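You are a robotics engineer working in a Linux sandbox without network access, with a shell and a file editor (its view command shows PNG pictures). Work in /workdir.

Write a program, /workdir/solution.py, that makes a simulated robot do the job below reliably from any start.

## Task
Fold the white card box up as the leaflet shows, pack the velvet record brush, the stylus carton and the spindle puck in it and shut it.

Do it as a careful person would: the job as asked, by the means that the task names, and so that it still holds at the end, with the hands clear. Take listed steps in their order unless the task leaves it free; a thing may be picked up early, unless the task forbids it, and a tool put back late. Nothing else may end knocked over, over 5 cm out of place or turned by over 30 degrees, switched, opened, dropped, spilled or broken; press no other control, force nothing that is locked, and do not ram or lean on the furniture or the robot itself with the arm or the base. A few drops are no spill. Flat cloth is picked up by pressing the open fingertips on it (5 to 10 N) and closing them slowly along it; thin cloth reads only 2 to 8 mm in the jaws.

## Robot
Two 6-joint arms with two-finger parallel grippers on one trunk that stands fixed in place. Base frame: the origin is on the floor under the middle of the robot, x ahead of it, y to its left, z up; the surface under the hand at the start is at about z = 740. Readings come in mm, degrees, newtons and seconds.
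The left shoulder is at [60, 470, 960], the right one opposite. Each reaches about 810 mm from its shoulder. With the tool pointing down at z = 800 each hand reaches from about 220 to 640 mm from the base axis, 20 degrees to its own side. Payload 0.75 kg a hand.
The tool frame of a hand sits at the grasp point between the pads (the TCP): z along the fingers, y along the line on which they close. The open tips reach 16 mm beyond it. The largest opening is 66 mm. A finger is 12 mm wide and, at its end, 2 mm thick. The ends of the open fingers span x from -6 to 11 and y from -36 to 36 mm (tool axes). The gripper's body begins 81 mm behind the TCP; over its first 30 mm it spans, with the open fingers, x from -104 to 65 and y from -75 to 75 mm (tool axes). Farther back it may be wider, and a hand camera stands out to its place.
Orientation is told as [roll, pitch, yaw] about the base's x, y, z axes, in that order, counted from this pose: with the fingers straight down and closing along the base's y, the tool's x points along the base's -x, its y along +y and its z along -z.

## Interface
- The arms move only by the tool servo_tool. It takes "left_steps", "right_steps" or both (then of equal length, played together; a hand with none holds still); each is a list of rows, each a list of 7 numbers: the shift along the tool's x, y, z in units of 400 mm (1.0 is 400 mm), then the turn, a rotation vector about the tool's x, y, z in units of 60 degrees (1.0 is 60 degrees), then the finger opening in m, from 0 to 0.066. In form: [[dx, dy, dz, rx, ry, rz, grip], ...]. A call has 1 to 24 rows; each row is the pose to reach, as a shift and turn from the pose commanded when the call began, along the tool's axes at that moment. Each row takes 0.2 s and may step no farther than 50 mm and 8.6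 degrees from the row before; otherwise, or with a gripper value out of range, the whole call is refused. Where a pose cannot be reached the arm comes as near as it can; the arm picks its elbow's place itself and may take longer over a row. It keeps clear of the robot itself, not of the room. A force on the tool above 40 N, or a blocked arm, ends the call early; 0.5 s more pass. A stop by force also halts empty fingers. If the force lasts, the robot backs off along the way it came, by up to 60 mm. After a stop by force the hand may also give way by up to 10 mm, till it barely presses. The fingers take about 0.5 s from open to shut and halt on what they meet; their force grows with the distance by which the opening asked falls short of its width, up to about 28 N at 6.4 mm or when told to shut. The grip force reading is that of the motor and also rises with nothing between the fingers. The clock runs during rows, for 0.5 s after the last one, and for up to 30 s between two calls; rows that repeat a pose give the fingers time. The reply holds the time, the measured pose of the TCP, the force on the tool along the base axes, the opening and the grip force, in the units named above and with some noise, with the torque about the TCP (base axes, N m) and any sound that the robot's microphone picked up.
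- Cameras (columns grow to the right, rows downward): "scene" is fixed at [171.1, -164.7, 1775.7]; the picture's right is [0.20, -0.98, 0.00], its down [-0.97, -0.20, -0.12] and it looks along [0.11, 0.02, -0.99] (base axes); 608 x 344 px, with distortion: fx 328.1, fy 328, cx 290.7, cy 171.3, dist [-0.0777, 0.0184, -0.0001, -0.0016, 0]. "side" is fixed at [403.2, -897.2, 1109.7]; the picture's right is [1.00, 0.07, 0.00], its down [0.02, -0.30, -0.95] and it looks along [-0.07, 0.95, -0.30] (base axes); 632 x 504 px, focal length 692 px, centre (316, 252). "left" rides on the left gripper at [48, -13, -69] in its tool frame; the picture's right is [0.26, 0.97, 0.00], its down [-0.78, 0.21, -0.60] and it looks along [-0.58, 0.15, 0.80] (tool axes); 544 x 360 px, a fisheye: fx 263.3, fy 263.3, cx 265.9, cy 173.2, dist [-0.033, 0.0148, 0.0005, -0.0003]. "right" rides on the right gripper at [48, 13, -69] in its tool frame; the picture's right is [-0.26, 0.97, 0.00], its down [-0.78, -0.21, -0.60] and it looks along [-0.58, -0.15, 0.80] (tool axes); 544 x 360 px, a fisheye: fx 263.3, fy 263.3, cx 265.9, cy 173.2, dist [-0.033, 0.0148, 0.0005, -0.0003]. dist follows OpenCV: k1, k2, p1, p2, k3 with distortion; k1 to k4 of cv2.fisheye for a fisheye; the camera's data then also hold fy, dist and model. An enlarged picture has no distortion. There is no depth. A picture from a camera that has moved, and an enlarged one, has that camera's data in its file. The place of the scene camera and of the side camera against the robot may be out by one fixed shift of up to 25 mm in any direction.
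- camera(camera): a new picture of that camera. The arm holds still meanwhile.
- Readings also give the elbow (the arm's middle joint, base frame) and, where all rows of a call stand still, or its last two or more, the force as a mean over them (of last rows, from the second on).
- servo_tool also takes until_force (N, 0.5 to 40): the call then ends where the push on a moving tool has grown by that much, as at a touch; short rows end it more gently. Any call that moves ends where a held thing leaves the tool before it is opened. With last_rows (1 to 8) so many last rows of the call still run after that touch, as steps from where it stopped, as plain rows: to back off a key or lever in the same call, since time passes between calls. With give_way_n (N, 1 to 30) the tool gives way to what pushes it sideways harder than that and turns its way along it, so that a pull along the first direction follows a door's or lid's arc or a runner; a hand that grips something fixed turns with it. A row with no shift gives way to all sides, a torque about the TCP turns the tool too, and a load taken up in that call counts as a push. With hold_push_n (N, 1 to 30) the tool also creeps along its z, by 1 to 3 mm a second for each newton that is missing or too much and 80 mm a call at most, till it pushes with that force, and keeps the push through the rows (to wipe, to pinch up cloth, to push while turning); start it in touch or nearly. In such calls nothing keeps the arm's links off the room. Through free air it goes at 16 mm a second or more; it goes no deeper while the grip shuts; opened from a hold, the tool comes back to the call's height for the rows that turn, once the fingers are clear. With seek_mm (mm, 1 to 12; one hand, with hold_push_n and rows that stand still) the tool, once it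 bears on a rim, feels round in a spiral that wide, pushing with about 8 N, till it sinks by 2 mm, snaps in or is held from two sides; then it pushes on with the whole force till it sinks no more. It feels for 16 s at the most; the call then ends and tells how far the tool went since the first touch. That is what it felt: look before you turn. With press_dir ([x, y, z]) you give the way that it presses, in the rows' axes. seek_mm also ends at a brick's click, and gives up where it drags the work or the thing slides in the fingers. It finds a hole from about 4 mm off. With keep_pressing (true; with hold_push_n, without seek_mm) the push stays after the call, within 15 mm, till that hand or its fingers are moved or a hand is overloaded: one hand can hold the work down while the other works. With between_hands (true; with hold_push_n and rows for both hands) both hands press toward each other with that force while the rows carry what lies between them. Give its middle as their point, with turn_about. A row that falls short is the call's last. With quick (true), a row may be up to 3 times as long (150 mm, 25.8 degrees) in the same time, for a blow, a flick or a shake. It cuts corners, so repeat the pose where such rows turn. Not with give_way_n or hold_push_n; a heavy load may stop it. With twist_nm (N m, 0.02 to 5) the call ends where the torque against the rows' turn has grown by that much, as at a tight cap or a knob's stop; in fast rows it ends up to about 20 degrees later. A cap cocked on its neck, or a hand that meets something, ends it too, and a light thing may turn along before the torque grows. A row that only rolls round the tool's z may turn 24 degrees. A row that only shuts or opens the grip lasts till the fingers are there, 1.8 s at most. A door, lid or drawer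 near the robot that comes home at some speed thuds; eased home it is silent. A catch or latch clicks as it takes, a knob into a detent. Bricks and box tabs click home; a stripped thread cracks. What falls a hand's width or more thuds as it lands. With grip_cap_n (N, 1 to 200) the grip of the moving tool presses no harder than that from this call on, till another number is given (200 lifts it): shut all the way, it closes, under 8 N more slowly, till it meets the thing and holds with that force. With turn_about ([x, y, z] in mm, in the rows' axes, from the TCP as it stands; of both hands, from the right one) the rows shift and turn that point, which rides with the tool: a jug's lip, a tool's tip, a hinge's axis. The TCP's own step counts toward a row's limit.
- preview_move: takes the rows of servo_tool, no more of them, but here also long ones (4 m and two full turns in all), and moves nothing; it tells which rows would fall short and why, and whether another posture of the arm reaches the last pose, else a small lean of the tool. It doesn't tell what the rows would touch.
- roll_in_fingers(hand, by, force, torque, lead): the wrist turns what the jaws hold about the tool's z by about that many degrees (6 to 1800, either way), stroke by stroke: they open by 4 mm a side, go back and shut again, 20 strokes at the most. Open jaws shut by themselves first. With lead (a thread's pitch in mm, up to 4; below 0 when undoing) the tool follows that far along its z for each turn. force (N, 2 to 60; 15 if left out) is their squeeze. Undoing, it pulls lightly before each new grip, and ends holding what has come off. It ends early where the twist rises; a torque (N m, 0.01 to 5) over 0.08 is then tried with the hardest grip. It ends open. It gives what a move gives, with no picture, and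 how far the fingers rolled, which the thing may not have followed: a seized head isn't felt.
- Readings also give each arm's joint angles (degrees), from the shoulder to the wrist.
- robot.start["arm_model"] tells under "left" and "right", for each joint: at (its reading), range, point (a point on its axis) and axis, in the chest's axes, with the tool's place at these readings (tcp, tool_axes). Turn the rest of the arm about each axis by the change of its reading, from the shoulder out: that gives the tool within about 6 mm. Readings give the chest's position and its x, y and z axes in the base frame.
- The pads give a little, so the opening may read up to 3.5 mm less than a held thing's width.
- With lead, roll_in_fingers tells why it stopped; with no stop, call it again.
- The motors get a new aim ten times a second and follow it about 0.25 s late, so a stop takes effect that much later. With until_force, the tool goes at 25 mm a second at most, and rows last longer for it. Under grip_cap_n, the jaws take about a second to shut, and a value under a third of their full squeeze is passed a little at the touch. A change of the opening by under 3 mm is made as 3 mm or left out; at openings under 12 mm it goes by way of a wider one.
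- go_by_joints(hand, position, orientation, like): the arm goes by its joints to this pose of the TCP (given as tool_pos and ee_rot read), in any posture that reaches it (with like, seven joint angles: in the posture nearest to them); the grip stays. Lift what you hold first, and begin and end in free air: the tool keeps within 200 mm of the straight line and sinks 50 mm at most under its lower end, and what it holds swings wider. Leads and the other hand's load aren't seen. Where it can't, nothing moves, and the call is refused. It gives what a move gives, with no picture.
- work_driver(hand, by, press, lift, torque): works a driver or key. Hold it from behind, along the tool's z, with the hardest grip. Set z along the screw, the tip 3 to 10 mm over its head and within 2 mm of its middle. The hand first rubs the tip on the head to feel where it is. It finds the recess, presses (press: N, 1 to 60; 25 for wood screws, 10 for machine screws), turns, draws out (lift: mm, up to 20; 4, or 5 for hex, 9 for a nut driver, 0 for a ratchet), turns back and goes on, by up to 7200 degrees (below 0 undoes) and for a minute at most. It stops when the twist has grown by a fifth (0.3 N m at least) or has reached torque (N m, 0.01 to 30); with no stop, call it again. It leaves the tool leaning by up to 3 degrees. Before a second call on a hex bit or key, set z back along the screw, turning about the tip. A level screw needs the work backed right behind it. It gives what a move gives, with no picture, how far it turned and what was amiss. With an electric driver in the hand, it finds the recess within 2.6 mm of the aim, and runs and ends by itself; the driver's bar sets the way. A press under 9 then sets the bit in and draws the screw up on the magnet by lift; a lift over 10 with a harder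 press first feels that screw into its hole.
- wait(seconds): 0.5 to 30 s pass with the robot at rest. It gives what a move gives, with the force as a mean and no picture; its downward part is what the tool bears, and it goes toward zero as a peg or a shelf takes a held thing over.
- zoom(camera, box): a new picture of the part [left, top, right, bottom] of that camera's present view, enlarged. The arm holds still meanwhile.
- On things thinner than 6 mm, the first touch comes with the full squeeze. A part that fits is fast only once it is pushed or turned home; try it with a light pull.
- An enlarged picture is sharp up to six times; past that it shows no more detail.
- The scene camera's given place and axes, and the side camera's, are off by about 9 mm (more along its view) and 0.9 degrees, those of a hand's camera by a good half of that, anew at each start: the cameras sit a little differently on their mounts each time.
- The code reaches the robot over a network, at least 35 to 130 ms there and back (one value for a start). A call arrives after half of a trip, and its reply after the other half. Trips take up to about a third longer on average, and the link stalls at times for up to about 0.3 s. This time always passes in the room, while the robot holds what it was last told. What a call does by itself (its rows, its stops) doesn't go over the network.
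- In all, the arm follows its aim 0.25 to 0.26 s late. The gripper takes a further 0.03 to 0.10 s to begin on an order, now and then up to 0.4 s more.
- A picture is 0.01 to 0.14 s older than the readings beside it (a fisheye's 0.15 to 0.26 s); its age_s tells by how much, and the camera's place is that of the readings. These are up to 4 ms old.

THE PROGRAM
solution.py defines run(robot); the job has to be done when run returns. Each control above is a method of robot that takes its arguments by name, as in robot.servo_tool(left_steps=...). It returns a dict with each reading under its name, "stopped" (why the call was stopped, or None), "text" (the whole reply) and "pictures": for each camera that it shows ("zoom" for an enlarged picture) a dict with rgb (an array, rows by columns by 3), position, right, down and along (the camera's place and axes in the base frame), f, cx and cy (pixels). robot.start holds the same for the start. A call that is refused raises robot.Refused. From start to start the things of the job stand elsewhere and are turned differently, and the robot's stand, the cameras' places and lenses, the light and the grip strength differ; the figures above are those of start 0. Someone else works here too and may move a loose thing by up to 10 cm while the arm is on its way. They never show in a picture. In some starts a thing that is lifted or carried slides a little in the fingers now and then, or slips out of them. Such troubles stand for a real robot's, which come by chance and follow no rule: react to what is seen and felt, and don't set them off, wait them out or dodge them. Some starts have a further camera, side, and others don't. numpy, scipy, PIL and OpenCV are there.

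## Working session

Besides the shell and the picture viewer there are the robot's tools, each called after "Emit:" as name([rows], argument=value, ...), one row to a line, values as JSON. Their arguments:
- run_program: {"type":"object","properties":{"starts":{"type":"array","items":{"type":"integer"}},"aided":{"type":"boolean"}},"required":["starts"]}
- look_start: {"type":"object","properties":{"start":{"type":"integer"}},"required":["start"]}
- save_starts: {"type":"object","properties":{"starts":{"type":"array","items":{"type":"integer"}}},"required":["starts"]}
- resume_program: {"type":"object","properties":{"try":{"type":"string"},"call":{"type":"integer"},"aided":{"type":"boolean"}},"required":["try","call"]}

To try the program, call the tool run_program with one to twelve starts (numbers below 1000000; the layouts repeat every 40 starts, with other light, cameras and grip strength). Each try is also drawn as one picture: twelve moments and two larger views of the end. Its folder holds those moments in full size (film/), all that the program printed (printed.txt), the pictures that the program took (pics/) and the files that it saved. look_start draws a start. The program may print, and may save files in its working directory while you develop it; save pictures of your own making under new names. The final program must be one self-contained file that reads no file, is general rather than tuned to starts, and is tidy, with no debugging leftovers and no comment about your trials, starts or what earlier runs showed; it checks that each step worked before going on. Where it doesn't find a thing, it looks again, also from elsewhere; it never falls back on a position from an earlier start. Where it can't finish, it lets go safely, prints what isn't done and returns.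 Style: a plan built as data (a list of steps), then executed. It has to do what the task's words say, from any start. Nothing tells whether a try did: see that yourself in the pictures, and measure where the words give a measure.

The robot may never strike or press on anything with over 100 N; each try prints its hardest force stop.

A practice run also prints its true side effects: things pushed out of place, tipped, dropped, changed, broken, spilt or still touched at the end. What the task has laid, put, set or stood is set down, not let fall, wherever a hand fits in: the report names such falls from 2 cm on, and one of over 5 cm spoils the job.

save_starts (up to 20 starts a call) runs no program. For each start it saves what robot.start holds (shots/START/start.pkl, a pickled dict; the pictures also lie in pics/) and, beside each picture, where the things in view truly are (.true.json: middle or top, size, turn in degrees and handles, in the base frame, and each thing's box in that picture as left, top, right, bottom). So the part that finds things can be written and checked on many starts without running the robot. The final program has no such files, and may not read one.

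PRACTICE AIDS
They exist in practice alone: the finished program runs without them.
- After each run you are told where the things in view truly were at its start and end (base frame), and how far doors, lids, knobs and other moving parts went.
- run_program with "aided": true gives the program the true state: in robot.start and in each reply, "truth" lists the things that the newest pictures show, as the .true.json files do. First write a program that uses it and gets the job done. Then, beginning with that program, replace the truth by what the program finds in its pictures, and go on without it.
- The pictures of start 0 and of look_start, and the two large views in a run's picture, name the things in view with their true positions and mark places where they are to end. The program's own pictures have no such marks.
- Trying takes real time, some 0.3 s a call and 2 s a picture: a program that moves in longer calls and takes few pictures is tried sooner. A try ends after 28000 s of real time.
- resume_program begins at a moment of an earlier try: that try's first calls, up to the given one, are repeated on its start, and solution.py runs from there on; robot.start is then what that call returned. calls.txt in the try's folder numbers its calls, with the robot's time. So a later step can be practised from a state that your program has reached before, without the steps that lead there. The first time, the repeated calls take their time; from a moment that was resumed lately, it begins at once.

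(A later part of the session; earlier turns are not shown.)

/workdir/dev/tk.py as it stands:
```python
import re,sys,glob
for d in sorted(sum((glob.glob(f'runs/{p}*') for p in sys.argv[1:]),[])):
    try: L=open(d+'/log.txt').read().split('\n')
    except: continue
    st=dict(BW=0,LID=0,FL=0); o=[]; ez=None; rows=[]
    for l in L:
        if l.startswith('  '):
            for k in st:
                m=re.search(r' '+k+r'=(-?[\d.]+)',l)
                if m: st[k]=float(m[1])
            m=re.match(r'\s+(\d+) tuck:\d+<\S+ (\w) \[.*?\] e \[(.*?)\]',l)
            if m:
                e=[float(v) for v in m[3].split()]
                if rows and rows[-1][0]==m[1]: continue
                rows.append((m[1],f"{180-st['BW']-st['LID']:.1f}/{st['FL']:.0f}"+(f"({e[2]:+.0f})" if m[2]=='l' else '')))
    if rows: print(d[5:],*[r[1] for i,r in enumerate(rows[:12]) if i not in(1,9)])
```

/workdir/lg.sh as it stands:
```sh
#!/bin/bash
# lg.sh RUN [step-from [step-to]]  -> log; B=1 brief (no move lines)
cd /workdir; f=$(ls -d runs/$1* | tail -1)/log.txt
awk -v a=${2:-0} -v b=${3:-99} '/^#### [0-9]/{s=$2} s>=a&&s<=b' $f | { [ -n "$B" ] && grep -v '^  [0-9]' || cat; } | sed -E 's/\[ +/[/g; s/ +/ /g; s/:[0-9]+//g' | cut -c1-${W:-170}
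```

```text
truly, parts that move: white card box right front ear turns from 90 (shut) to 0 (open) degrees: -0 at the start, -68.7 to 160.7 on the way, 89.6 at the end; white card box inner wall turns from 90 (shut) to 0 (open) degrees: -0 at the start, -0 to 110.3 on the way, 93.3 at the end; white card box back wall turns from 90 (shut) to 0 (open) degrees: -0 at the start, -0.1 to 90.5 on the way, 87.6 at the end; white card box wall top turns from 90 (shut) to 0 (open) degrees: -0 at the start, -0.1 to 97.6 on the way, 85.9 at the end; white card box right back ear turns from 90 (shut) to 0 (open) degrees: 0 at the start, -68.7 to 167.7 on the way, 89.5 at the end; white card box front wall turns from 90 (shut) to 0 (open) degrees: -0 at the start, -0.1 to 90.5 on the way, 89.5 at the end; white card box right side turns from 90 (shut) to 0 (open) degrees: -0 at the start, -0 to 157.4 on the way, 90.1 at the end; white card box lid turns from 90 (shut) to 0 (open) degrees: 0 at the start, -0.1 to 92.1 on the way, 92.1 at the end

start 133: the program ran to its end; ended at 1551 s after 684 calls; force stops 0; side effects: none; picture: runs/094_start133/film.png
truly, at the start (base frame, mm): white card box middle [264.0, 130.0, 741.0], turned -29.0 degrees; velvet record brush middle [351.0, -274.0, 750.0], turned 15.0 degrees; white card box inside top [265.0, 131.0, 743.0], turned -29.0 degrees; stylus carton middle [291.0, -150.0, 749.0], turned 78.0 degrees; spindle puck middle [468.0, -54.0, 748.0], turned -162.0 degrees; white card box front wall middle [211.0, 35.0, 741.0], turned to -0.0 degrees (shut 90.0, open 0.0); white card box right side middle [363.0, 74.0, 741.0], turned to -0.0 degrees (shut 90.0, open 0.0); white card box right front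 ear middle [310.0, -19.0, 741.0], turned to -0.0 degrees (shut 90.0, open 0.0); white card box wall top middle [197.0, 9.0, 741.0], turned to -0.0 degrees (shut 90.0, open 0.0); white card box inner wall middle [183.0, -17.0, 741.0], turned to -0.0 degrees (shut 90.0, open 0.0); white card box back wall middle [317.0, 224.0, 741.0], turned to -0.0 degrees (shut 90.0, open 0.0); white card box left side middle [165.0, 185.0, 741.0], turned to -0.0 degrees (shut 90.0, open 0.0); white card box right back ear middle [415.0, 168.0, 741.0], turned to 0.0 degrees (shut 90.0, open 0.0); white card box left back ear middle [218.0, 279.0, 741.0], turned to 0.0 degrees (shut 90.0, open 0.0); white card box lid middle [367.0, 314.0, 741.0], turned to 0.0 degrees (shut 90.0, open 0.0); white card box right lid wing middle [458.0, 267.0, 741.0], turned to 0.0 degrees (shut 90.0, open 0.0)
truly, at the end (base frame, mm): white card box middle [406.0, 6.0, 741.0], turned -1.0 degrees; velvet record brush middle [387.0, 22.0, 753.0], turned -1.0 degrees; white card box inside top [406.0, 7.0, 743.0], turned -1.0 degrees; stylus carton middle [373.0, -31.0, 752.0], turned 89.0 degrees; spindle puck middle [433.0, -35.0, 751.0], turned 105.0 degrees; patching spool middle [296.0, -740.0, 767.0], turned -90.0 degrees; notions tin middle [426.0, -720.0, 757.0], turned -90.0 degrees; white card box wall top middle [405.0, -73.0, 795.0], turned to 86.6 degrees (shut 90.0, open 0.0); white card box left back ear middle [350.0, 85.0, 768.0], turned to 89.5 degrees (shut 90.0, open 0.0); white card box back wall middle [407.0, 88.0, 768.0], turned to 87.6 degrees (shut 90.0, open 0.0); white card box front wall middle [405.0, -76.0, 768.0], turned to 89.5 degrees (shut 90.0, open 0.0); white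 card box inner wall middle [405.0, -69.0, 769.0], turned to 92.6 degrees (shut 90.0, open 0.0); white card box lid flap middle [405.0, -65.0, 773.0], turned to 87.4 degrees (shut 90.0, open 0.0); white card box right back ear middle [464.0, 83.0, 768.0], turned to 89.5 degrees (shut 90.0, open 0.0); white card box right front ear middle [462.0, -74.0, 768.0], turned to 89.6 degrees (shut 90.0, open 0.0)
truly, parts that move: white card box front wall turns from 90 (shut) to 0 (open) degrees: -0 at the start, -0.1 to 90.5 on the way, 89.5 at the end; white card box right side turns from 90 (shut) to 0 (open) degrees: -0 at the start, -0 to 157.6 on the way, 90 at the end; white card box right front ear turns from 90 (shut) to 0 (open) degrees: -0 at the start, -68.2 to 159 on the way, 89.6 at the end; white card box wall top turns from 90 (shut) to 0 (open) degrees: -0 at the start, -0.1 to 97.3 on the way, 86.6 at the end; white card box inner wall turns from 90 (shut) to 0 (open) degrees: -0 at the start, -0 to 110.4 on the way, 92.6 at the end; white card box back wall turns from 90 (shut) to 0 (open) degrees: -0 at the start, -0.1 to 90.5 on the way, 87.6 at the end; white card box left side turns from 90 (shut) to 0 (open) degrees: -0 at the start, -0 to 158.3 on the way, 90.1 at the end; white card box right back ear turns from 90 (shut) to 0 (open) degrees: 0 at the start, -68.1 to 167.1 on the way, 89.5 at the end

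start 134: the program ran to its end; ended at 1498 s after 665 calls; force stops 0; side effects: none; picture: runs/094_start134/film.png
truly, at the start (base frame, mm): white card box middle [478.0, 121.0, 741.0], turned -16.0 degrees; velvet record brush middle [591.0, -186.0, 750.0], turned -13.0 degrees; white card box inside top [479.0, 122.0, 743.0], turned -16.0 degrees; stylus carton middle [346.0, -117.0, 749.0], turned 26.0 degrees; spindle puck middle [391.0, -295.0, 748.0], turned -156.0 degrees; white card box left front ear middle [340.0, 49.0, 741.0], turned to -0.0 degrees (shut 90.0, open 0.0); white card box left side middle [370.0, 153.0, 741.0], turned to -0.0 degrees (shut 90.0, open 0.0); white card box inner wall middle [431.0, -40.0, 741.0], turned to -0.0 degrees (shut 90.0, open 0.0); white card box wall top middle [439.0, -12.0, 741.0], turned to -0.0 degrees (shut 90.0, open 0.0); white card box front wall middle [448.0, 17.0, 741.0], turned to -0.0 degrees (shut 90.0, open 0.0); white card box left back ear middle [400.0, 256.0, 741.0], turned to 0.0 degrees (shut 90.0, open 0.0); white card box right front ear middle [556.0, -14.0, 741.0], turned to -0.0 degrees (shut 90.0, open 0.0); white card box back wall middle [509.0, 225.0, 741.0], turned to -0.0 degrees (shut 90.0, open 0.0)
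truly, at the end (base frame, mm): white card box middle [400.0, 7.0, 741.0], turned 0.0 degrees; velvet record brush middle [399.0, 22.0, 753.0], turned -1.0 degrees; white card box inside top [400.0, 9.0, 743.0], turned 0.0 degrees; stylus carton middle [372.0, -30.0, 752.0], turned 90.0 degrees; spindle puck middle [427.0, -32.0, 751.0], turned 113.0 degrees; white card box wall top middle [400.0, -71.0, 795.0], turned to 84.4 degrees (shut 90.0, open 0.0); white card box left back ear middle [344.0, 86.0, 768.0], turned to 89.5 degrees (shut 90.0, open 0.0); white card box back wall middle [401.0, 90.0, 768.0], turned to 87.6 degrees (shut 90.0, open 0.0); white card box left front ear middle [343.0, -71.0, 768.0], turned to 89.6 degrees (shut 90.0, open 0.0); white card box front wall middle [400.0, -75.0, 768.0], turned to 89.5 degrees (shut 90.0, open 0.0); white card box inner wall middle [400.0, -68.0, 769.0], turned to 94.8 degrees (shut 90.0, open 0.0); white card box lid flap middle [400.0, -63.0, 773.0], turned to 87.4 degrees (shut 90.0, open 0.0); white card box right back ear middle [458.0, 85.0, 768.0], turned to 89.5 degrees (shut 90.0, open 0.0); white card box right front ear middle [457.0, -71.0, 768.0], turned to 89.6 degrees (shut 90.0, open 0.0); patching spool middle [446.0, -790.0, 767.0], turned -90.0 degrees
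truly, parts that move: white card box left front ear turns from 90 (shut) to 0 (open) degrees: -0 at the start, -65 to 158.2 on the way, 89.6 at the end; white card box left side turns from 90 (shut) to 0 (open) degrees: -0 at the start, -0 to 156.1 on the way, 90.1 at the end; white card box inner wall turns from 90 (shut) to 0 (open) degrees: -0 at the start, -0 to 109.3 on the way, 94.8 at the end; white card box wall top turns from 90 (shut) to 0 (open) degrees: -0 at the start, -0.1 to 98.1 on the way, 84.4 at the end; white card box front wall turns from 90 (shut) to 0 (open) degrees: -0 at the start, -0.1 to 90.5 on the way, 89.5 at the end; white card box left back ear turns from 90 (shut) to 0 (open) degrees: 0 at the start, -65 to 167.7 on the way, 89.5 at the end; white card box right front ear turns from 90 (shut) to 0 (open) degrees: -0 at the start, -72.4 to 159.3 on the way, 89.6 at the end; white card box back wall turns from 90 (shut) to 0 (open) degrees: -0 at the start, -0.1 to 90.5 on the way, 87.6 at the end

start 135: the program ran to its end; ended at 1585 s after 706 calls; force stops 0; side effects: none; picture: runs/094_start135/film.png
truly, at the start (base frame, mm): white card box middle [410.0, 167.0, 741.0], turned -19.0 degrees; velvet record brush middle [597.0, -169.0, 750.0], turned 117.0 degrees; white card box inside top [410.0, 168.0, 743.0], turned -19.0 degrees; stylus carton middle [402.0, -95.0, 749.0], turned -61.0 degrees; spindle puck middle [516.0, -56.0, 748.0], turned 7.0 degrees; white card box inner wall middle [356.0, 8.0, 741.0], turned to -0.0 degrees (shut 90.0, open 0.0); white card box left front ear middle [268.0, 101.0, 741.0], turned to -0.0 degrees (shut 90.0, open 0.0); white card box wall top middle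 [366.0, 36.0, 741.0], turned to -0.0 degrees (shut 90.0, open 0.0); white card box left side middle [303.0, 203.0, 741.0], turned to -0.0 degrees (shut 90.0, open 0.0); white card box front wall middle [375.0, 64.0, 741.0], turned to -0.0 degrees (shut 90.0, open 0.0); white card box right front ear middle [483.0, 29.0, 741.0], turned to -0.0 degrees (shut 90.0, open 0.0); white card box left back ear middle [337.0, 305.0, 741.0], turned to 0.0 degrees (shut 90.0, open 0.0); white card box back wall middle [445.0, 269.0, 741.0], turned to -0.0 degrees (shut 90.0, open 0.0); white card box right side middle [517.0, 131.0, 741.0], turned to -0.0 degrees (shut 90.0, open 0.0); white card box right back ear middle [551.0, 232.0, 741.0], turned to 0.0 degrees (shut 90.0, open 0.0)
truly, at the end (base frame, mm): white card box middle [396.0, -6.0, 741.0], turned -2.0 degrees; velvet record brush middle [378.0, 11.0, 753.0], turned 178.0 degrees; white card box inside top [396.0, -5.0, 743.0], turned -2.0 degrees; stylus carton middle [366.0, -41.0, 752.0], turned -93.0 degrees; spindle puck middle [423.0, -45.0, 751.0], turned -81.0 degrees; patching spool middle [446.0, -740.0, 767.0], turned -90.0 degrees; white card box wall top middle [393.0, -85.0, 795.0], turned to 89.0 degrees (shut 90.0, open 0.0); white card box left back ear middle [342.0, 74.0, 768.0], turned to 89.5 degrees (shut 90.0, open 0.0); white card box back wall middle [399.0, 76.0, 768.0], turned to 87.6 degrees (shut 90.0, open 0.0); white card box left front ear middle [336.0, -83.0, 768.0], turned to 89.6 degrees (shut 90.0, open 0.0); white card box front wall middle [393.0, -88.0, 768.0], turned to 89.5 degrees (shut 90.0, open 0.0); white card box inner wall middle [394.0, -81.0, 768.0], turned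 to 90.2 degrees (shut 90.0, open 0.0); white card box lid flap middle [394.0, -76.0, 774.0], turned to 88.0 degrees (shut 90.0, open 0.0); white card box right back ear middle [456.0, 70.0, 768.0], turned to 89.5 degrees (shut 90.0, open 0.0); white card box right front ear middle [451.0, -87.0, 768.0], turned to 89.6 degrees (shut 90.0, open 0.0)
truly, parts that move: white card box inner wall turns from 90 (shut) to 0 (open) degrees: -0 at the start, -0 to 109.4 on the way, 90.2 at the end; white card box left front ear turns from 90 (shut) to 0 (open) degrees: -0 at the start, -59.7 to 157.8 on the way, 89.6 at the end; white card box wall top turns from 90 (shut) to 0 (open) degrees: -0 at the start, -0.1 to 97.5 on the way, 89 at the end; white card box left side turns from 90 (shut) to 0 (open) degrees: -0 at the start, -0 to 155.1 on the way, 90 at the end; white card box front wall turns from 90 (shut) to 0 (open) degrees: -0 at the start, -0.1 to 90.5 on the way, 89.5 at the end; white card box right front ear turns from 90 (shut) to 0 (open) degrees: -0 at the start, -70.2 to 159.8 on the way, 89.6 at the end; white card box left back ear turns from 90 (shut) to 0 (open) degrees: 0 at the start, -59.8 to 166.2 on the way, 89.5 at the end; white card box back wall turns from 90 (shut) to 0 (open) degrees: -0 at the start, -0.1 to 90.5 on the way, 87.6 at the end

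start 136: the program ran to its end; ended at 1651 s after 737 calls; force stops 0; side effects: none; picture: runs/094_start136/film.png
truly, at the start (base frame, mm): white card box middle [343.0, 198.0, 741.0], turned 35.0 degrees; velvet record brush middle [474.0, -53.0, 750.0], turned -70.0 degrees; white card box inside top [342.0, 200.0, 743.0], turned 35.0 degrees; stylus carton middle [531.0, -200.0, 749.0], turned 46.0 degrees; spindle puck middle [236.0, -46.0, 748.0], turned 121.0 degrees; white card box back wall middle [281.0, 287.0, 741.0], turned to -0.0 degrees (shut 90.0, open 0.0); white card box right side middle [436.0, 263.0, 741.0], turned to -0.0 degrees (shut 90.0, open 0.0); white card box right back ear middle [375.0, 351.0, 741.0], turned to 0.0 degrees (shut 90.0, open 0.0); white card box front wall middle [404.0, 109.0, 741.0], turned to -0.0 degrees (shut 90.0, open 0.0); white card box left side middle [250.0, 134.0, 741.0], turned to -0.0 degrees (shut 90.0, open 0.0); white card box right front ear middle [497.0, 174.0, 741.0], turned to -0.0 degrees (shut 90.0, open 0.0); white card box wall top middle [421.0, 85.0, 741.0], turned to -0.0 degrees (shut 90.0, open 0.0); white card box left back ear middle [189.0, 223.0, 741.0], turned to 0.0 degrees (shut 90.0, open 0.0); white card box left front ear middle [311.0, 46.0, 741.0], turned to -0.0 degrees (shut 90.0, open 0.0); white card box inner wall middle [438.0, 61.0, 741.0], turned to -0.0 degrees (shut 90.0, open 0.0); white card box lid middle [223.0, 372.0, 741.0], turned to -0.0 degrees (shut 90.0, open 0.0)
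truly, at the end (base frame, mm): white card box middle [399.0, -2.0, 741.0], turned 0.0 degrees; velvet record brush middle [382.0, 14.0, 753.0], turned 0.0 degrees; white card box inside top [399.0, -1.0, 743.0], turned 0.0 degrees; stylus carton middle [367.0, -39.0, 752.0], turned 90.0 degrees; spindle puck middle [426.0, -40.0, 751.0], turned 31.0 degrees; patching spool middle [346.0, -690.0, 767.0], turned -90.0 degrees; notions tin middle [476.0, -670.0, 757.0], turned -90.0 degrees; white card box wall top middle [399.0, -81.0, 795.0], turned to 86.4 degrees (shut 90.0, open 0.0); white card box left front ear middle [342.0, -81.0, 768.0], turned to 89.6 degrees (shut 90.0, open 0.0); white card box front wall middle [399.0, -84.0, 768.0], turned to 89.5 degrees (shut 90.0, open 0.0); white card box left back ear middle [342.0, 76.0, 768.0], turned to 89.5 degrees (shut 90.0, open 0.0); white card box inner wall middle [399.0, -77.0, 769.0], turned to 92.8 degrees (shut 90.0, open 0.0); white card box back wall middle [399.0, 80.0, 768.0], turned to 87.6 degrees (shut 90.0, open 0.0); white card box lid flap middle [399.0, -72.0, 773.0], turned to 87.4 degrees (shut 90.0, open 0.0); white card box right front ear middle [457.0, -80.0, 768.0], turned to 89.6 degrees (shut 90.0, open 0.0); white card box right back ear middle [456.0, 76.0, 768.0], turned to 89.5 degrees (shut 90.0, open 0.0)
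truly, parts that move: white card box back wall turns from 90 (shut) to 0 (open) degrees: -0 at the start, -0.1 to 90.6 on the way, 87.6 at the end; white card box right side turns from 90 (shut) to 0 (open) degrees: -0 at the start, -0 to 157.7 on the way, 90 at the end; white card box right back ear turns from 90 (shut) to 0 (open) degrees: 0 at the start, -69.6 to 169.9 on the way, 89.5 at the end; white card box front wall turns from 90 (shut) to 0 (open) degrees: -0 at the start, -0.1 to 90.5 on the way, 89.5 at the end; white card box left side turns from 90 (shut) to 0 (open) degrees: -0 at the start, -0 to 158 on the way, 90 at the end; white card box right front ear turns from 90 (shut) to 0 (open) degrees: -0 at the start, -69.6 to 157.8 on the way, 89.6 at the end; white card box wall top turns from 90 (shut) to 0 (open) degrees: -0 at the start, -0.1 to 97.4 on the way, 86.4 at the end; white card box left back ear turns from 90 (shut) to 0 (open) degrees: 0 at the start, -69.1 to 167.5 on the way, 89.5 at the end

start 137: the program ran to its end; ended at 1626 s after 714 calls; force stops 0; side effects: none; picture: runs/094_start137/film.png
truly, at the start (base frame, mm): white card box middle [339.0, 106.0, 741.0], turned -7.0 degrees; velvet record brush middle [490.0, -305.0, 750.0], turned 158.0 degrees; white card box inside top [339.0, 108.0, 743.0], turned -7.0 degrees; stylus carton middle [272.0, -148.0, 749.0], turned -107.0 degrees; spindle puck middle [228.0, -286.0, 748.0], turned 19.0 degrees; white card box front wall middle [327.0, -2.0, 741.0], turned to -0.0 degrees (shut 90.0, open 0.0); white card box right side middle [451.0, 93.0, 741.0], turned to -0.0 degrees (shut 90.0, open 0.0); white card box wall top middle [323.0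, -31.0, 741.0], turned to -0.0 degrees (shut 90.0, open 0.0); white card box left side middle [226.0, 119.0, 741.0], turned to -0.0 degrees (shut 90.0, open 0.0); white card box back wall middle [351.0, 213.0, 741.0], turned to -0.0 degrees (shut 90.0, open 0.0); white card box right front ear middle [439.0, -14.0, 741.0], turned to -0.0 degrees (shut 90.0, open 0.0); white card box inner wall middle [320.0, -61.0, 741.0], turned to -0.0 degrees (shut 90.0, open 0.0); white card box left front ear middle [214.0, 12.0, 741.0], turned to -0.0 degrees (shut 90.0, open 0.0); white card box right back ear middle [463.0, 200.0, 741.0], turned to 0.0 degrees (shut 90.0, open 0.0); white card box left back ear middle [239.0, 226.0, 741.0], turned to 0.0 degrees (shut 90.0, open 0.0); white card box lid middle [363.0, 316.0, 741.0], turned to 0.0 degrees (shut 90.0, open 0.0)
truly, at the end (base frame, mm): white card box middle [427.0, -64.0, 741.0], turned 5.0 degrees; velvet record brush middle [420.0, -46.0, 753.0], turned -175.0 degrees; white card box inside top [427.0, -62.0, 743.0], turned 5.0 degrees; stylus carton middle [398.0, -96.0, 752.0], turned -85.0 degrees; spindle puck middle [458.0, -98.0, 751.0], turned -65.0 degrees; white card box wall top middle [434.0, -142.0, 795.0], turned to 88.2 degrees (shut 90.0, open 0.0); white card box left front ear middle [377.0, -147.0, 768.0], turned to 89.6 degrees (shut 90.0, open 0.0); white card box front wall middle [434.0, -146.0, 768.0], turned to 89.5 degrees (shut 90.0, open 0.0); white card box inner wall middle [433.0, -139.0, 769.0], turned to 91.0 degrees (shut 90.0, open 0.0); white card box lid flap middle [433.0, -134.0, 769.0], turned to 86.2 degrees (shut 90.0, open 0.0); box leaflet middle [648.0, 257.0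, 873.0], turned -73.0 degrees; white card box right front ear middle [491.0, -137.0, 768.0], turned to 89.6 degrees (shut 90.0, open 0.0); white card box left side middle [341.0, -72.0, 768.0], turned to 90.4 degrees (shut 90.0, open 0.0); white card box left lid wing middle [346.0, -67.0, 772.0], turned to 92.9 degrees (shut 90.0, open 0.0); patching spool middle [296.0, -790.0, 767.0], turned -90.0 degrees; white card box lid middle [426.0, -57.0, 793.0], turned to 93.6 degrees (shut 90.0, open 0.0)
truly, parts that move: white card box front wall turns from 90 (shut) to 0 (open) degrees: -0 at the start, -0.1 to 90.4 on the way, 89.5 at the end; white card box right side turns from 90 (shut) to 0 (open) degrees: -0 at the start, -0 to 150.8 on the way, 89.8 at the end; white card box wall top turns from 90 (shut) to 0 (open) degrees: -0 at the start, -0.1 to 97.4 on the way, 88.2 at the end; white card box left side turns from 90 (shut) to 0 (open) degrees: -0 at the start, -0 to 158.7 on the way, 90.4 at the end; white card box back wall turns from 90 (shut) to 0 (open) degrees: -0 at the start, -0.1 to 90.6 on the way, 87.7 at the end; white card box right front ear turns from 90 (shut) to 0 (open) degrees: -0 at the start, -44.6 to 155.8 on the way, 89.6 at the end; white card box inner wall turns from 90 (shut) to 0 (open) degrees: -0 at the start, -0 to 109.4 on the way, 91 at the end; white card box left front ear turns from 90 (shut) to 0 (open) degrees: -0 at the start, -71.3 to 159.8 on the way, 89.6 at the end

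start 138: the program ran to its end; ended at 1523 s after 664 calls; force stops 0; side effects: none; picture: runs/094_start138/film.png
truly, at the start (base frame, mm): white card box middle [325.0, 135.0, 741.0], turned 30.0 degrees; velvet record brush middle [458.0, -178.0, 750.0], turned -114.0 degrees; white card box inside top [324.0, 136.0, 743.0], turned 30.0 degrees; stylus carton middle [475.0, -79.0, 749.0], turned -38.0 degrees; spindle puck middle [260.0, -153.0, 748.0], turned -174.0 degrees; white card box front wall middle [378.0, 41.0, 741.0], turned to -0.0 degrees (shut 90.0, open 0.0); white card box wall top middle [393.0, 15.0, 741.0], turned to -0.0 degrees (shut 90.0, open 0.0); white card box right side middle [423.0, 191.0, 741.0], turned to -0.0 degrees (shut 90.0, open 0.0); white card box left side middle [226.0, 79.0, 741.0], turned to -0.0 degrees (shut 90.0, open 0.0); white card box back wall middle [271.0, 229.0, 741.0], turned to -0.0 degrees (shut 90.0, open 0.0); white card box right front ear middle [476.0, 98.0, 741.0], turned to -0.0 degrees (shut 90.0, open 0.0); white card box left front ear middle [280.0, -15.0, 741.0], turned to -0.0 degrees (shut 90.0, open 0.0); white card box inner wall middle [408.0, -11.0, 741.0], turned to -0.0 degrees (shut 90.0, open 0.0); white card box right back ear middle [369.0, 284.0, 741.0], turned to 0.0 degrees (shut 90.0, open 0.0); white card box left back ear middle [173.0, 172.0, 741.0], turned to 0.0 degrees (shut 90.0, open 0.0); white card box lid middle [220.0, 318.0, 741.0], turned to -0.0 degrees (shut 90.0, open 0.0)
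truly, at the end (base frame, mm): white card box middle [406.0, 0.0, 741.0], turned 0.0 degrees; velvet record brush middle [384.0, 16.0, 753.0], turned 0.0 degrees; white card box inside top [406.0, 2.0, 743.0], turned 0.0 degrees; stylus carton middle [374.0, -35.0, 752.0], turned 90.0 degrees; spindle puck middle [434.0, -38.0, 751.0], turned 96.0 degrees; white card box wall top middle [406.0, -79.0, 795.0], turned to 86.0 degrees (shut 90.0, open 0.0); white card box left back ear middle [349.0, 78.0, 768.0], turned to 89.5 degrees (shut 90.0, open 0.0); white card box back wall middle [406.0, 83.0, 768.0], turned to 87.5 degrees (shut 90.0, open 0.0); white card box left front ear middle [348.0, -78.0, 768.0], turned to 89.6 degrees (shut 90.0, open 0.0); patching spool middle [296.0, -790.0, 767.0], turned -90.0 degrees; white card box front wall middle [406.0, -82.0, 768.0], turned to 89.5 degrees (shut 90.0, open 0.0); notions tin middle [426.0, -770.0, 757.0], turned -90.0 degrees; box leaflet middle [651.0, 180.0, 873.0], turned -90.0 degrees; white card box lid flap middle [406.0, -70.0, 777.0], turned to 88.6 degrees (shut 90.0, open 0.0); white card box inner wall middle [406.0, -75.0, 769.0], turned to 93.2 degrees (shut 90.0, open 0.0); white card box right back ear middle [463.0, 78.0, 768.0], turned to 89.5 degrees (shut 90.0, open 0.0)
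truly, parts that move: white card box front wall turns from 90 (shut) to 0 (open) degrees: -0 at the start, -0.2 to 90.5 on the way, 89.5 at the end; white card box wall top turns from 90 (shut) to 0 (open) degrees: -0 at the start, -0.1 to 97.3 on the way, 86 at the end; white card box right side turns from 90 (shut) to 0 (open) degrees: -0 at the start, -0 to 157.3 on the way, 90 at the end; white card box left side turns from 90 (shut) to 0 (open) degrees: -0 at the start, -0 to 153.7 on the way, 90 at the end; white card box back wall turns from 90 (shut) to 0 (open) degrees: -0 at the start, -0.1 to 90.5 on the way, 87.5 at the end; white card box right front ear turns from 90 (shut) to 0 (open) degrees: -0 at the start, -68.5 to 157.8 on the way, 89.6 at the end; white card box left front ear turns from 90 (shut) to 0 (open) degrees: -0 at the start, -55 to 159.5 on the way, 89.6 at the end; white card box inner wall turns from 90 (shut) to 0 (open) degrees: -0 at the start, -0 to 109.4 on the way, 93.2 at the end

start 139: the program ran to its end; ended at 1518 s after 687 calls; force stops 0; side effects: none; picture: runs/094_start139/film.png
truly, at the start (base frame, mm): white card box middle [303.0, 38.0, 741.0], turned -5.0 degrees; velvet record brush middle [336.0, -278.0, 750.0], turned 55.0 degrees; white card box inside top [303.0, 39.0, 743.0], turned -5.0 degrees; stylus carton middle [619.0, -213.0, 749.0], turned -76.0 degrees; spindle puck middle [436.0, -215.0, 748.0], turned -76.0 degrees; white card box left side middle [190.0, 47.0, 741.0], turned to -0.0 degrees (shut 90.0, open 0.0); white card box front wall middle [294.0, -70.0, 741.0], turned to -0.0 degrees (shut 90.0, open 0.0); white card box back wall middle [312.0, 146.0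, 741.0], turned to -0.0 degrees (shut 90.0, open 0.0); white card box left front ear middle [182.0, -60.0, 741.0], turned to -0.0 degrees (shut 90.0, open 0.0); white card box left back ear middle [199.0, 154.0, 741.0], turned to 0.0 degrees (shut 90.0, open 0.0); white card box wall top middle [292.0, -100.0, 741.0], turned to -0.0 degrees (shut 90.0, open 0.0); white card box right side middle [416.0, 28.0, 741.0], turned to -0.0 degrees (shut 90.0, open 0.0); white card box inner wall middle [289.0, -129.0, 741.0], turned to -0.0 degrees (shut 90.0, open 0.0); white card box right front ear middle [407.0, -79.0, 741.0], turned to -0.0 degrees (shut 90.0, open 0.0); white card box right back ear middle [425.0, 136.0, 741.0], turned to 0.0 degrees (shut 90.0, open 0.0); white card box lid middle [321.0, 248.0, 741.0], turned to 0.0 degrees (shut 90.0, open 0.0)
truly, at the end (base frame, mm): white card box middle [393.0, 12.0, 741.0], turned 0.0 degrees; velvet record brush middle [374.0, 27.0, 753.0], turned 0.0 degrees; white card box inside top [393.0, 14.0, 743.0], turned 0.0 degrees; stylus carton middle [365.0, -27.0, 752.0], turned 90.0 degrees; spindle puck middle [419.0, -23.0, 751.0], turned -168.0 degrees; white card box wall top middle [393.0, -66.0, 795.0], turned to 87.0 degrees (shut 90.0, open 0.0); white card box left back ear middle [335.0, 91.0, 768.0], turned to 89.5 degrees (shut 90.0, open 0.0); white card box back wall middle [393.0, 95.0, 768.0], turned to 87.6 degrees (shut 90.0, open 0.0); white card box left front ear middle [336.0, -66.0, 768.0], turned to 89.6 degrees (shut 90.0, open 0.0); white card box front wall middle [393.0, -69.0, 768.0], turned to 89.5 degrees (shut 90.0, open 0.0); white card box inner wall middle [393.0, -62.0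, 769.0], turned to 92.2 degrees (shut 90.0, open 0.0); white card box lid flap middle [393.0, -58.0, 772.0], turned to 87.4 degrees (shut 90.0, open 0.0); white card box right back ear middle [450.0, 91.0, 768.0], turned to 89.5 degrees (shut 90.0, open 0.0); white card box right front ear middle [450.0, -66.0, 768.0], turned to 89.6 degrees (shut 90.0, open 0.0)
truly, parts that move: white card box left side turns from 90 (shut) to 0 (open) degrees: -0 at the start, -0 to 156.1 on the way, 90.1 at the end; white card box front wall turns from 90 (shut) to 0 (open) degrees: -0 at the start, -0.1 to 90.5 on the way, 89.5 at the end; white card box back wall turns from 90 (shut) to 0 (open) degrees: -0 at the start, -0.1 to 90.5 on the way, 87.6 at the end; white card box left front ear turns from 90 (shut) to 0 (open) degrees: -0 at the start, -65.1 to 158.9 on the way, 89.6 at the end; white card box left back ear turns from 90 (shut) to 0 (open) degrees: 0 at the start, -65.1 to 166.6 on the way, 89.5 at the end; white card box wall top turns from 90 (shut) to 0 (open) degrees: -0 at the start, -0.1 to 97.9 on the way, 87 at the end; white card box right side turns from 90 (shut) to 0 (open) degrees: -0 at the start, -0 to 157.4 on the way, 90.1 at the end; white card box inner wall turns from 90 (shut) to 0 (open) degrees: -0 at the start, -0 to 109.5 on the way, 92.2 at the end
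```

```bash
cd /workdir; python3 dev/sm.py 094 | sed -E 's/ ?[0-9\/-]+>[0-9\/-]+//g; s/ [0-9]+@[0-9]+ \|//g; s/g:[a-z]+,0,0,0//g' | cut -c1-700; python3 dev/tk.py 094
```

```text
===== runs/094_start130
3@55  | 4@78 slide slip | 5@170 slide slip slip | 6@249 slide | 11@380 click | 13@450 slide | 16@564  | 17@581  | 18@601  | 19@620 DONE BW=88 LID=91 FL=89 RW=94 LW=94 RS=90 LS=90 (399, -4, 741, -3, 0)
===== runs/094_start131
3@62    | 4@110 slide slip | 5@191 slide | 6@265 slide | 11@398 click | 13@458 slide | 15@545 [BWest4] [LIDest8] | 16@573 g:brush,180,0,0 | 17@591  | 18@608  | 19@625 [LIDest88] DONE BW=88 LID=92 FL=88 RW=91 LW=92 RS=90 LS=90 (408, -6, 741, -1, 0)
===== runs/094_start132
3@56   {the fingers have missed the spindle puck}  g:brush,0,0,-24 | 4@134 slide | 5@210 slide | 6@280 slide | 11@411 click | 13@472 slide | 15@557 [BWest4] [LIDest9] | 16@584 g:brush,180,0,0 | 17@602  | 18@620  | 19@637 [LIDest88] DONE BW=88 LID=92 FL=88 RW=91 LW=93 RS=90 LS=90 (401, -1, 741, -1, 0)
===== runs/094_start133
3@54    | 4@102 slide slip | 5@180 slide slip | 6@267 slide | 11@400 click | 13@472 slide | 16@585 g:brush,180,0,0 | 17@602  | 18@619  | 19@635 [LIDest87] DONE BW=88 LID=92 FL=87 RW=93 LW=92 RS=90 LS=90 (406, 6, 741, -1, 0)
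===== runs/094_start134
3@56   | 4@91 slide slide slip | 6@245 slide | 11@375 click | 13@446 slide | 15@532 [BWest4] [LIDest10] [BWest48] [LIDest28] | 16@559 g:brush,0,0,-8 | 17@578  | 18@597  | 19@616 <635 weak 134/181> [LIDest87] DONE BW=88 LID=92 FL=87 RW=95 LW=94 RS=90 LS=90 (400, 7, 741, 0, 0)
===== runs/094_start135
3@55 g:brush,0,15,0  g:puck,45,0,-16 | 4@106 slide slip | 5@188 slide slip | 6@277 slide | 11@411 click | 13@482 slide | 15@567 [BWest4] [LIDest9] | 16@595 g:brush,180,0,0 | 17@611  | 18@631  {the fingers have missed the spindle puck}  unseen:puckr  | 19@665 DONE BW=88 LID=92 FL=88 RW=95 LW=94 RS=90 LS=90 (396, -6, 741, -2, 0)
===== runs/094_start136
3@51   g:puck,180,0,-16 | 4@101 slide slip | 5@179 slide slide | 6@280 slide [RFEest-33] | 11@411 click | 15@548 [LIDest30] | 16@575 slide  {the fingers have missed the velvet record brush}  unseen:brushr g:brush,0,-15,0   | 17@655  | 18@672  | 19@688 [LIDest88] DONE BW=88 LID=92 FL=87 RW=94 LW=93 RS=90 LS=90 (399, -2, 741, 0, 0)
===== runs/094_start137
3@57  g:carton,90,0,-16 | 4@95 slip slide | 5@188 slide | 6@273 slide | 11@413 click | 13@476 slide | 15@563 [BWest48] [LIDest22] | 16@591  | 17@610  {the fingers have missed the stylus carton}  unseen:cartonr unseen:cartonr  | 18@654 g:puck,180,0,-16 | 19@672 DONE BW=88 LID=94 FL=86 RW=91 LW=93 RS=90 LS=90 (427, -64, 741, 5, 0)
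===== runs/094_start138
3@58  g:puck,0,0,8  | 4@109 slide | 5@182 slide | 6@253 slide [RFEest-33] | 11@383 slip click | 13@458 slide | 15@542 [BWest4] [LIDest10] | 16@569  | 17@587  | 18@605  | 19@622 DONE BW=88 LID=91 FL=89 RW=93 LW=92 RS=90 LS=90 (406, 0, 741, 0, 0)
===== runs/094_start139
1@16 <25 FAIL 74/126> | 3@56  g:carton,270,0,8  | 4@105 slide | 5@182 slide | 6@257 slide | 11@394 click | 13@469 slide | 16@583 g:brush,180,0,0 | 17@601  | 18@619  | 19@638 DONE BW=88 LID=92 FL=87 RW=95 LW=93 RS=90 LS=90 (393, 12, 741, 0, 0)
094_start130 20.2/57(-5) 22.2/60(-4) 22.2/76(-4) 22.2/93(-4) 18.0/96(-5) 13.4/97(-3) 8.2/96(-3) 8.2/92(-4) 3.5/90(-5) 2.4/90(-4)
094_start131 23.5/56(-3) 22.6/59(-2) 22.2/72(-2) 20.9/90(-2) 17.9/92(-4) 13.0/95(-4) 8.9/92(-3) 7.8/92(-3) 4.6/90(-3) 1.3/88(-4)
094_start132 21.3/58(-4) 22.2/60(-3) 22.2/76(-3) 21.4/92(-3) 18.1/98(-4) 13.1/98(-4) 7.9/92(-4) 7.9/92(-3) 3.1/89(-4) 0.9/88(-4)
094_start133 23.6/57(-3) 23.6/63(-2) 23.6/79(-2) 22.9/94(-2) 18.7/101(-4) 13.6/99(-4) 8.1/96(-4) 8.1/92(-3) 3.7/90(-4) 2.5/90(-4)
094_start134 21.8/58(-4) 23.0/62(-3) 23.0/82(-2) 24.1/98(-2) 19.2/103(-4) 14.2/101(-4) 8.5/97(-4) 8.5/92(-4) 4.5/90(-4) 2.7/89(-4)
094_start135 22.8/58(-2) 22.8/59(-2) 21.8/75(-2) 21.8/95(-2) 19.8/105(-3) 14.0/103(-2) 10.4/98(-2) 9.1/93(-2) 3.2/89(-4) 1.8/88(-3)
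094_start136 24.7/55(-3) 23.6/62(-3) 22.6/80(-3) 22.7/97(-3) 20.0/104(-4) 14.7/104(-4) 9.6/100(-3) 9.6/92(-3) 4.9/90(-3) 3.3/89(-2)
094_start137 26.6/57(+1) 22.7/57(-2) 21.2/72(-3) 20.6/87(-4) 18.5/96(-3) 13.1/98(-3) 8.0/96(-4) 8.0/92(-3) 4.2/90(-3) -0.3/86(-5)
094_start138 24.1/58(-2) 24.1/66(-2) 23.0/76(-2) 21.6/90(-2) 19.0/100(-3) 13.8/99(-3) 8.6/93(-3) 8.6/93(-2) 5.0/90(-3) 2.3/89(-3)
094_start139 24.3/54(-2) 24.1/64(-2) 22.7/80(-2) 22.1/91(-3) 19.4/101(-4) 13.8/102(-4) 8.9/96(-4) 8.9/92(-4) 5.0/91(-4) 3.5/90(-3)
```

```bash
cd /workdir && grep -h -A1 "left the tool" runs/0[6-9]*/log.txt | grep -v "^!!\|^--" | awk '{print $2}' | sed -E 's/:[0-9]+//g' | sort | uniq -c | sort -rn; grep -h "^While" runs/08[3-9]*/log.txt runs/09*/log.txt | cut -c1-120 | sed -E 's/[0-9]+/N/g' | sort | uniq -c | sort -rn; grep -h "^!! heard" runs/08[3-9]*/log.txt runs/09*/log.txt | sort | uniq -c; ./lg.sh 094_start137 | grep "box=" | sed -E 's/^ *([0-9]+ [a-z_<]+).*(box=\S+).*/\1 \2/' | tail -22
```

```text
     37 press_over<do
     34 let_go<unhook
     27 stroke<do
     21 roll_over<do
      9 come_off<do
      4 stroke
      4 squeeze_home<do
      3 withdraw<recover
      3 trying
      1 move_item<park
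      1 move_item<do
     13 While trying to shut the lid: the box is not seen where it should be
     12 While trying to fold the back wall and the lid up: the box is not seen where it should be
      7 While trying to pack the velvet record brush: the box has been moved
      6 While trying to roll the front wall over the ears: the box is not seen where it should be
      6 While trying to make room for folding: the velvet record brush is not seen
      4 While trying to roll the front wall over the ears: the tabs have not clicked home
      4 While trying to pack the velvet record brush: the velvet record brush is out of reach
      4 While trying to pack the velvet record brush: the fingers have missed the velvet record brush
      3 While trying to pack the stylus carton: the fingers have missed the stylus carton
      3 While trying to pack the spindle puck: the fingers have missed the spindle puck
      3 While trying to make room for folding: the fingers have missed the spindle puck
      2 While trying to turn the right back ear in: the box is not seen where it should be
      2 While trying to roll the front wall over the ears: stopped in row N (right hand): the force on the tool passed its limi
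      2 While trying to fold the right side: the box is not seen where it should be
      1 While trying to roll the front wall over the ears: the front wall has not come up
      1 While trying to pack the stylus carton: the box has been moved
      1 While trying to pack the spindle puck: the box has been moved
      1 While trying to make room for folding: the right hand does not reach [ N. -N.  N.]
      1 While trying to make room for folding: the fingers have missed the velvet record brush
      1 While trying to make room for folding: the fingers have missed the stylus carton
     47 !! heard click, click
245 come_off<do box=(429,80,742,18,0)
254 press_over<do box=(432,80,741,18,0)
256 come_off<do box=(437,78,741,18,0)
257 come_off<do box=(436,81,742,18,0)
269 come_off<do box=(442,79,741,18,0)
285 slide<slide box=(408,-4,742,3,0)
327 sweep<do box=(406,-3,741,3,0)
384 squeeze<do box=(408,-3,742,3,0)
410 come_off<do box=(406,-2,742,3,0)
457 stroke<do box=(409,-1,742,3,0)
459 come_off<do box=(406,-1,742,4,0)
486 slide<slide box=(424,-9,741,5,0)
524 come_off<do box=(426,-11,742,4,0)
525 come_off<do box=(423,-8,742,4,0)
547 stroke<do box=(423,-6,742,4,0)
569 press<hold_down box=(425,-6,742,5,0)
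574 lift_end<do box=(425,-8,742,5,0)
584 do box=(427,-10,741,3,0)
586 let_go<unhook box=(431,-62,768,4,3)
589 travel<watch box=(428,-62,741,6,0)
692 travel<tuck box=(429,-64,741,6,0)
695 tuck<do box=(427,-64,741,6,0)
```

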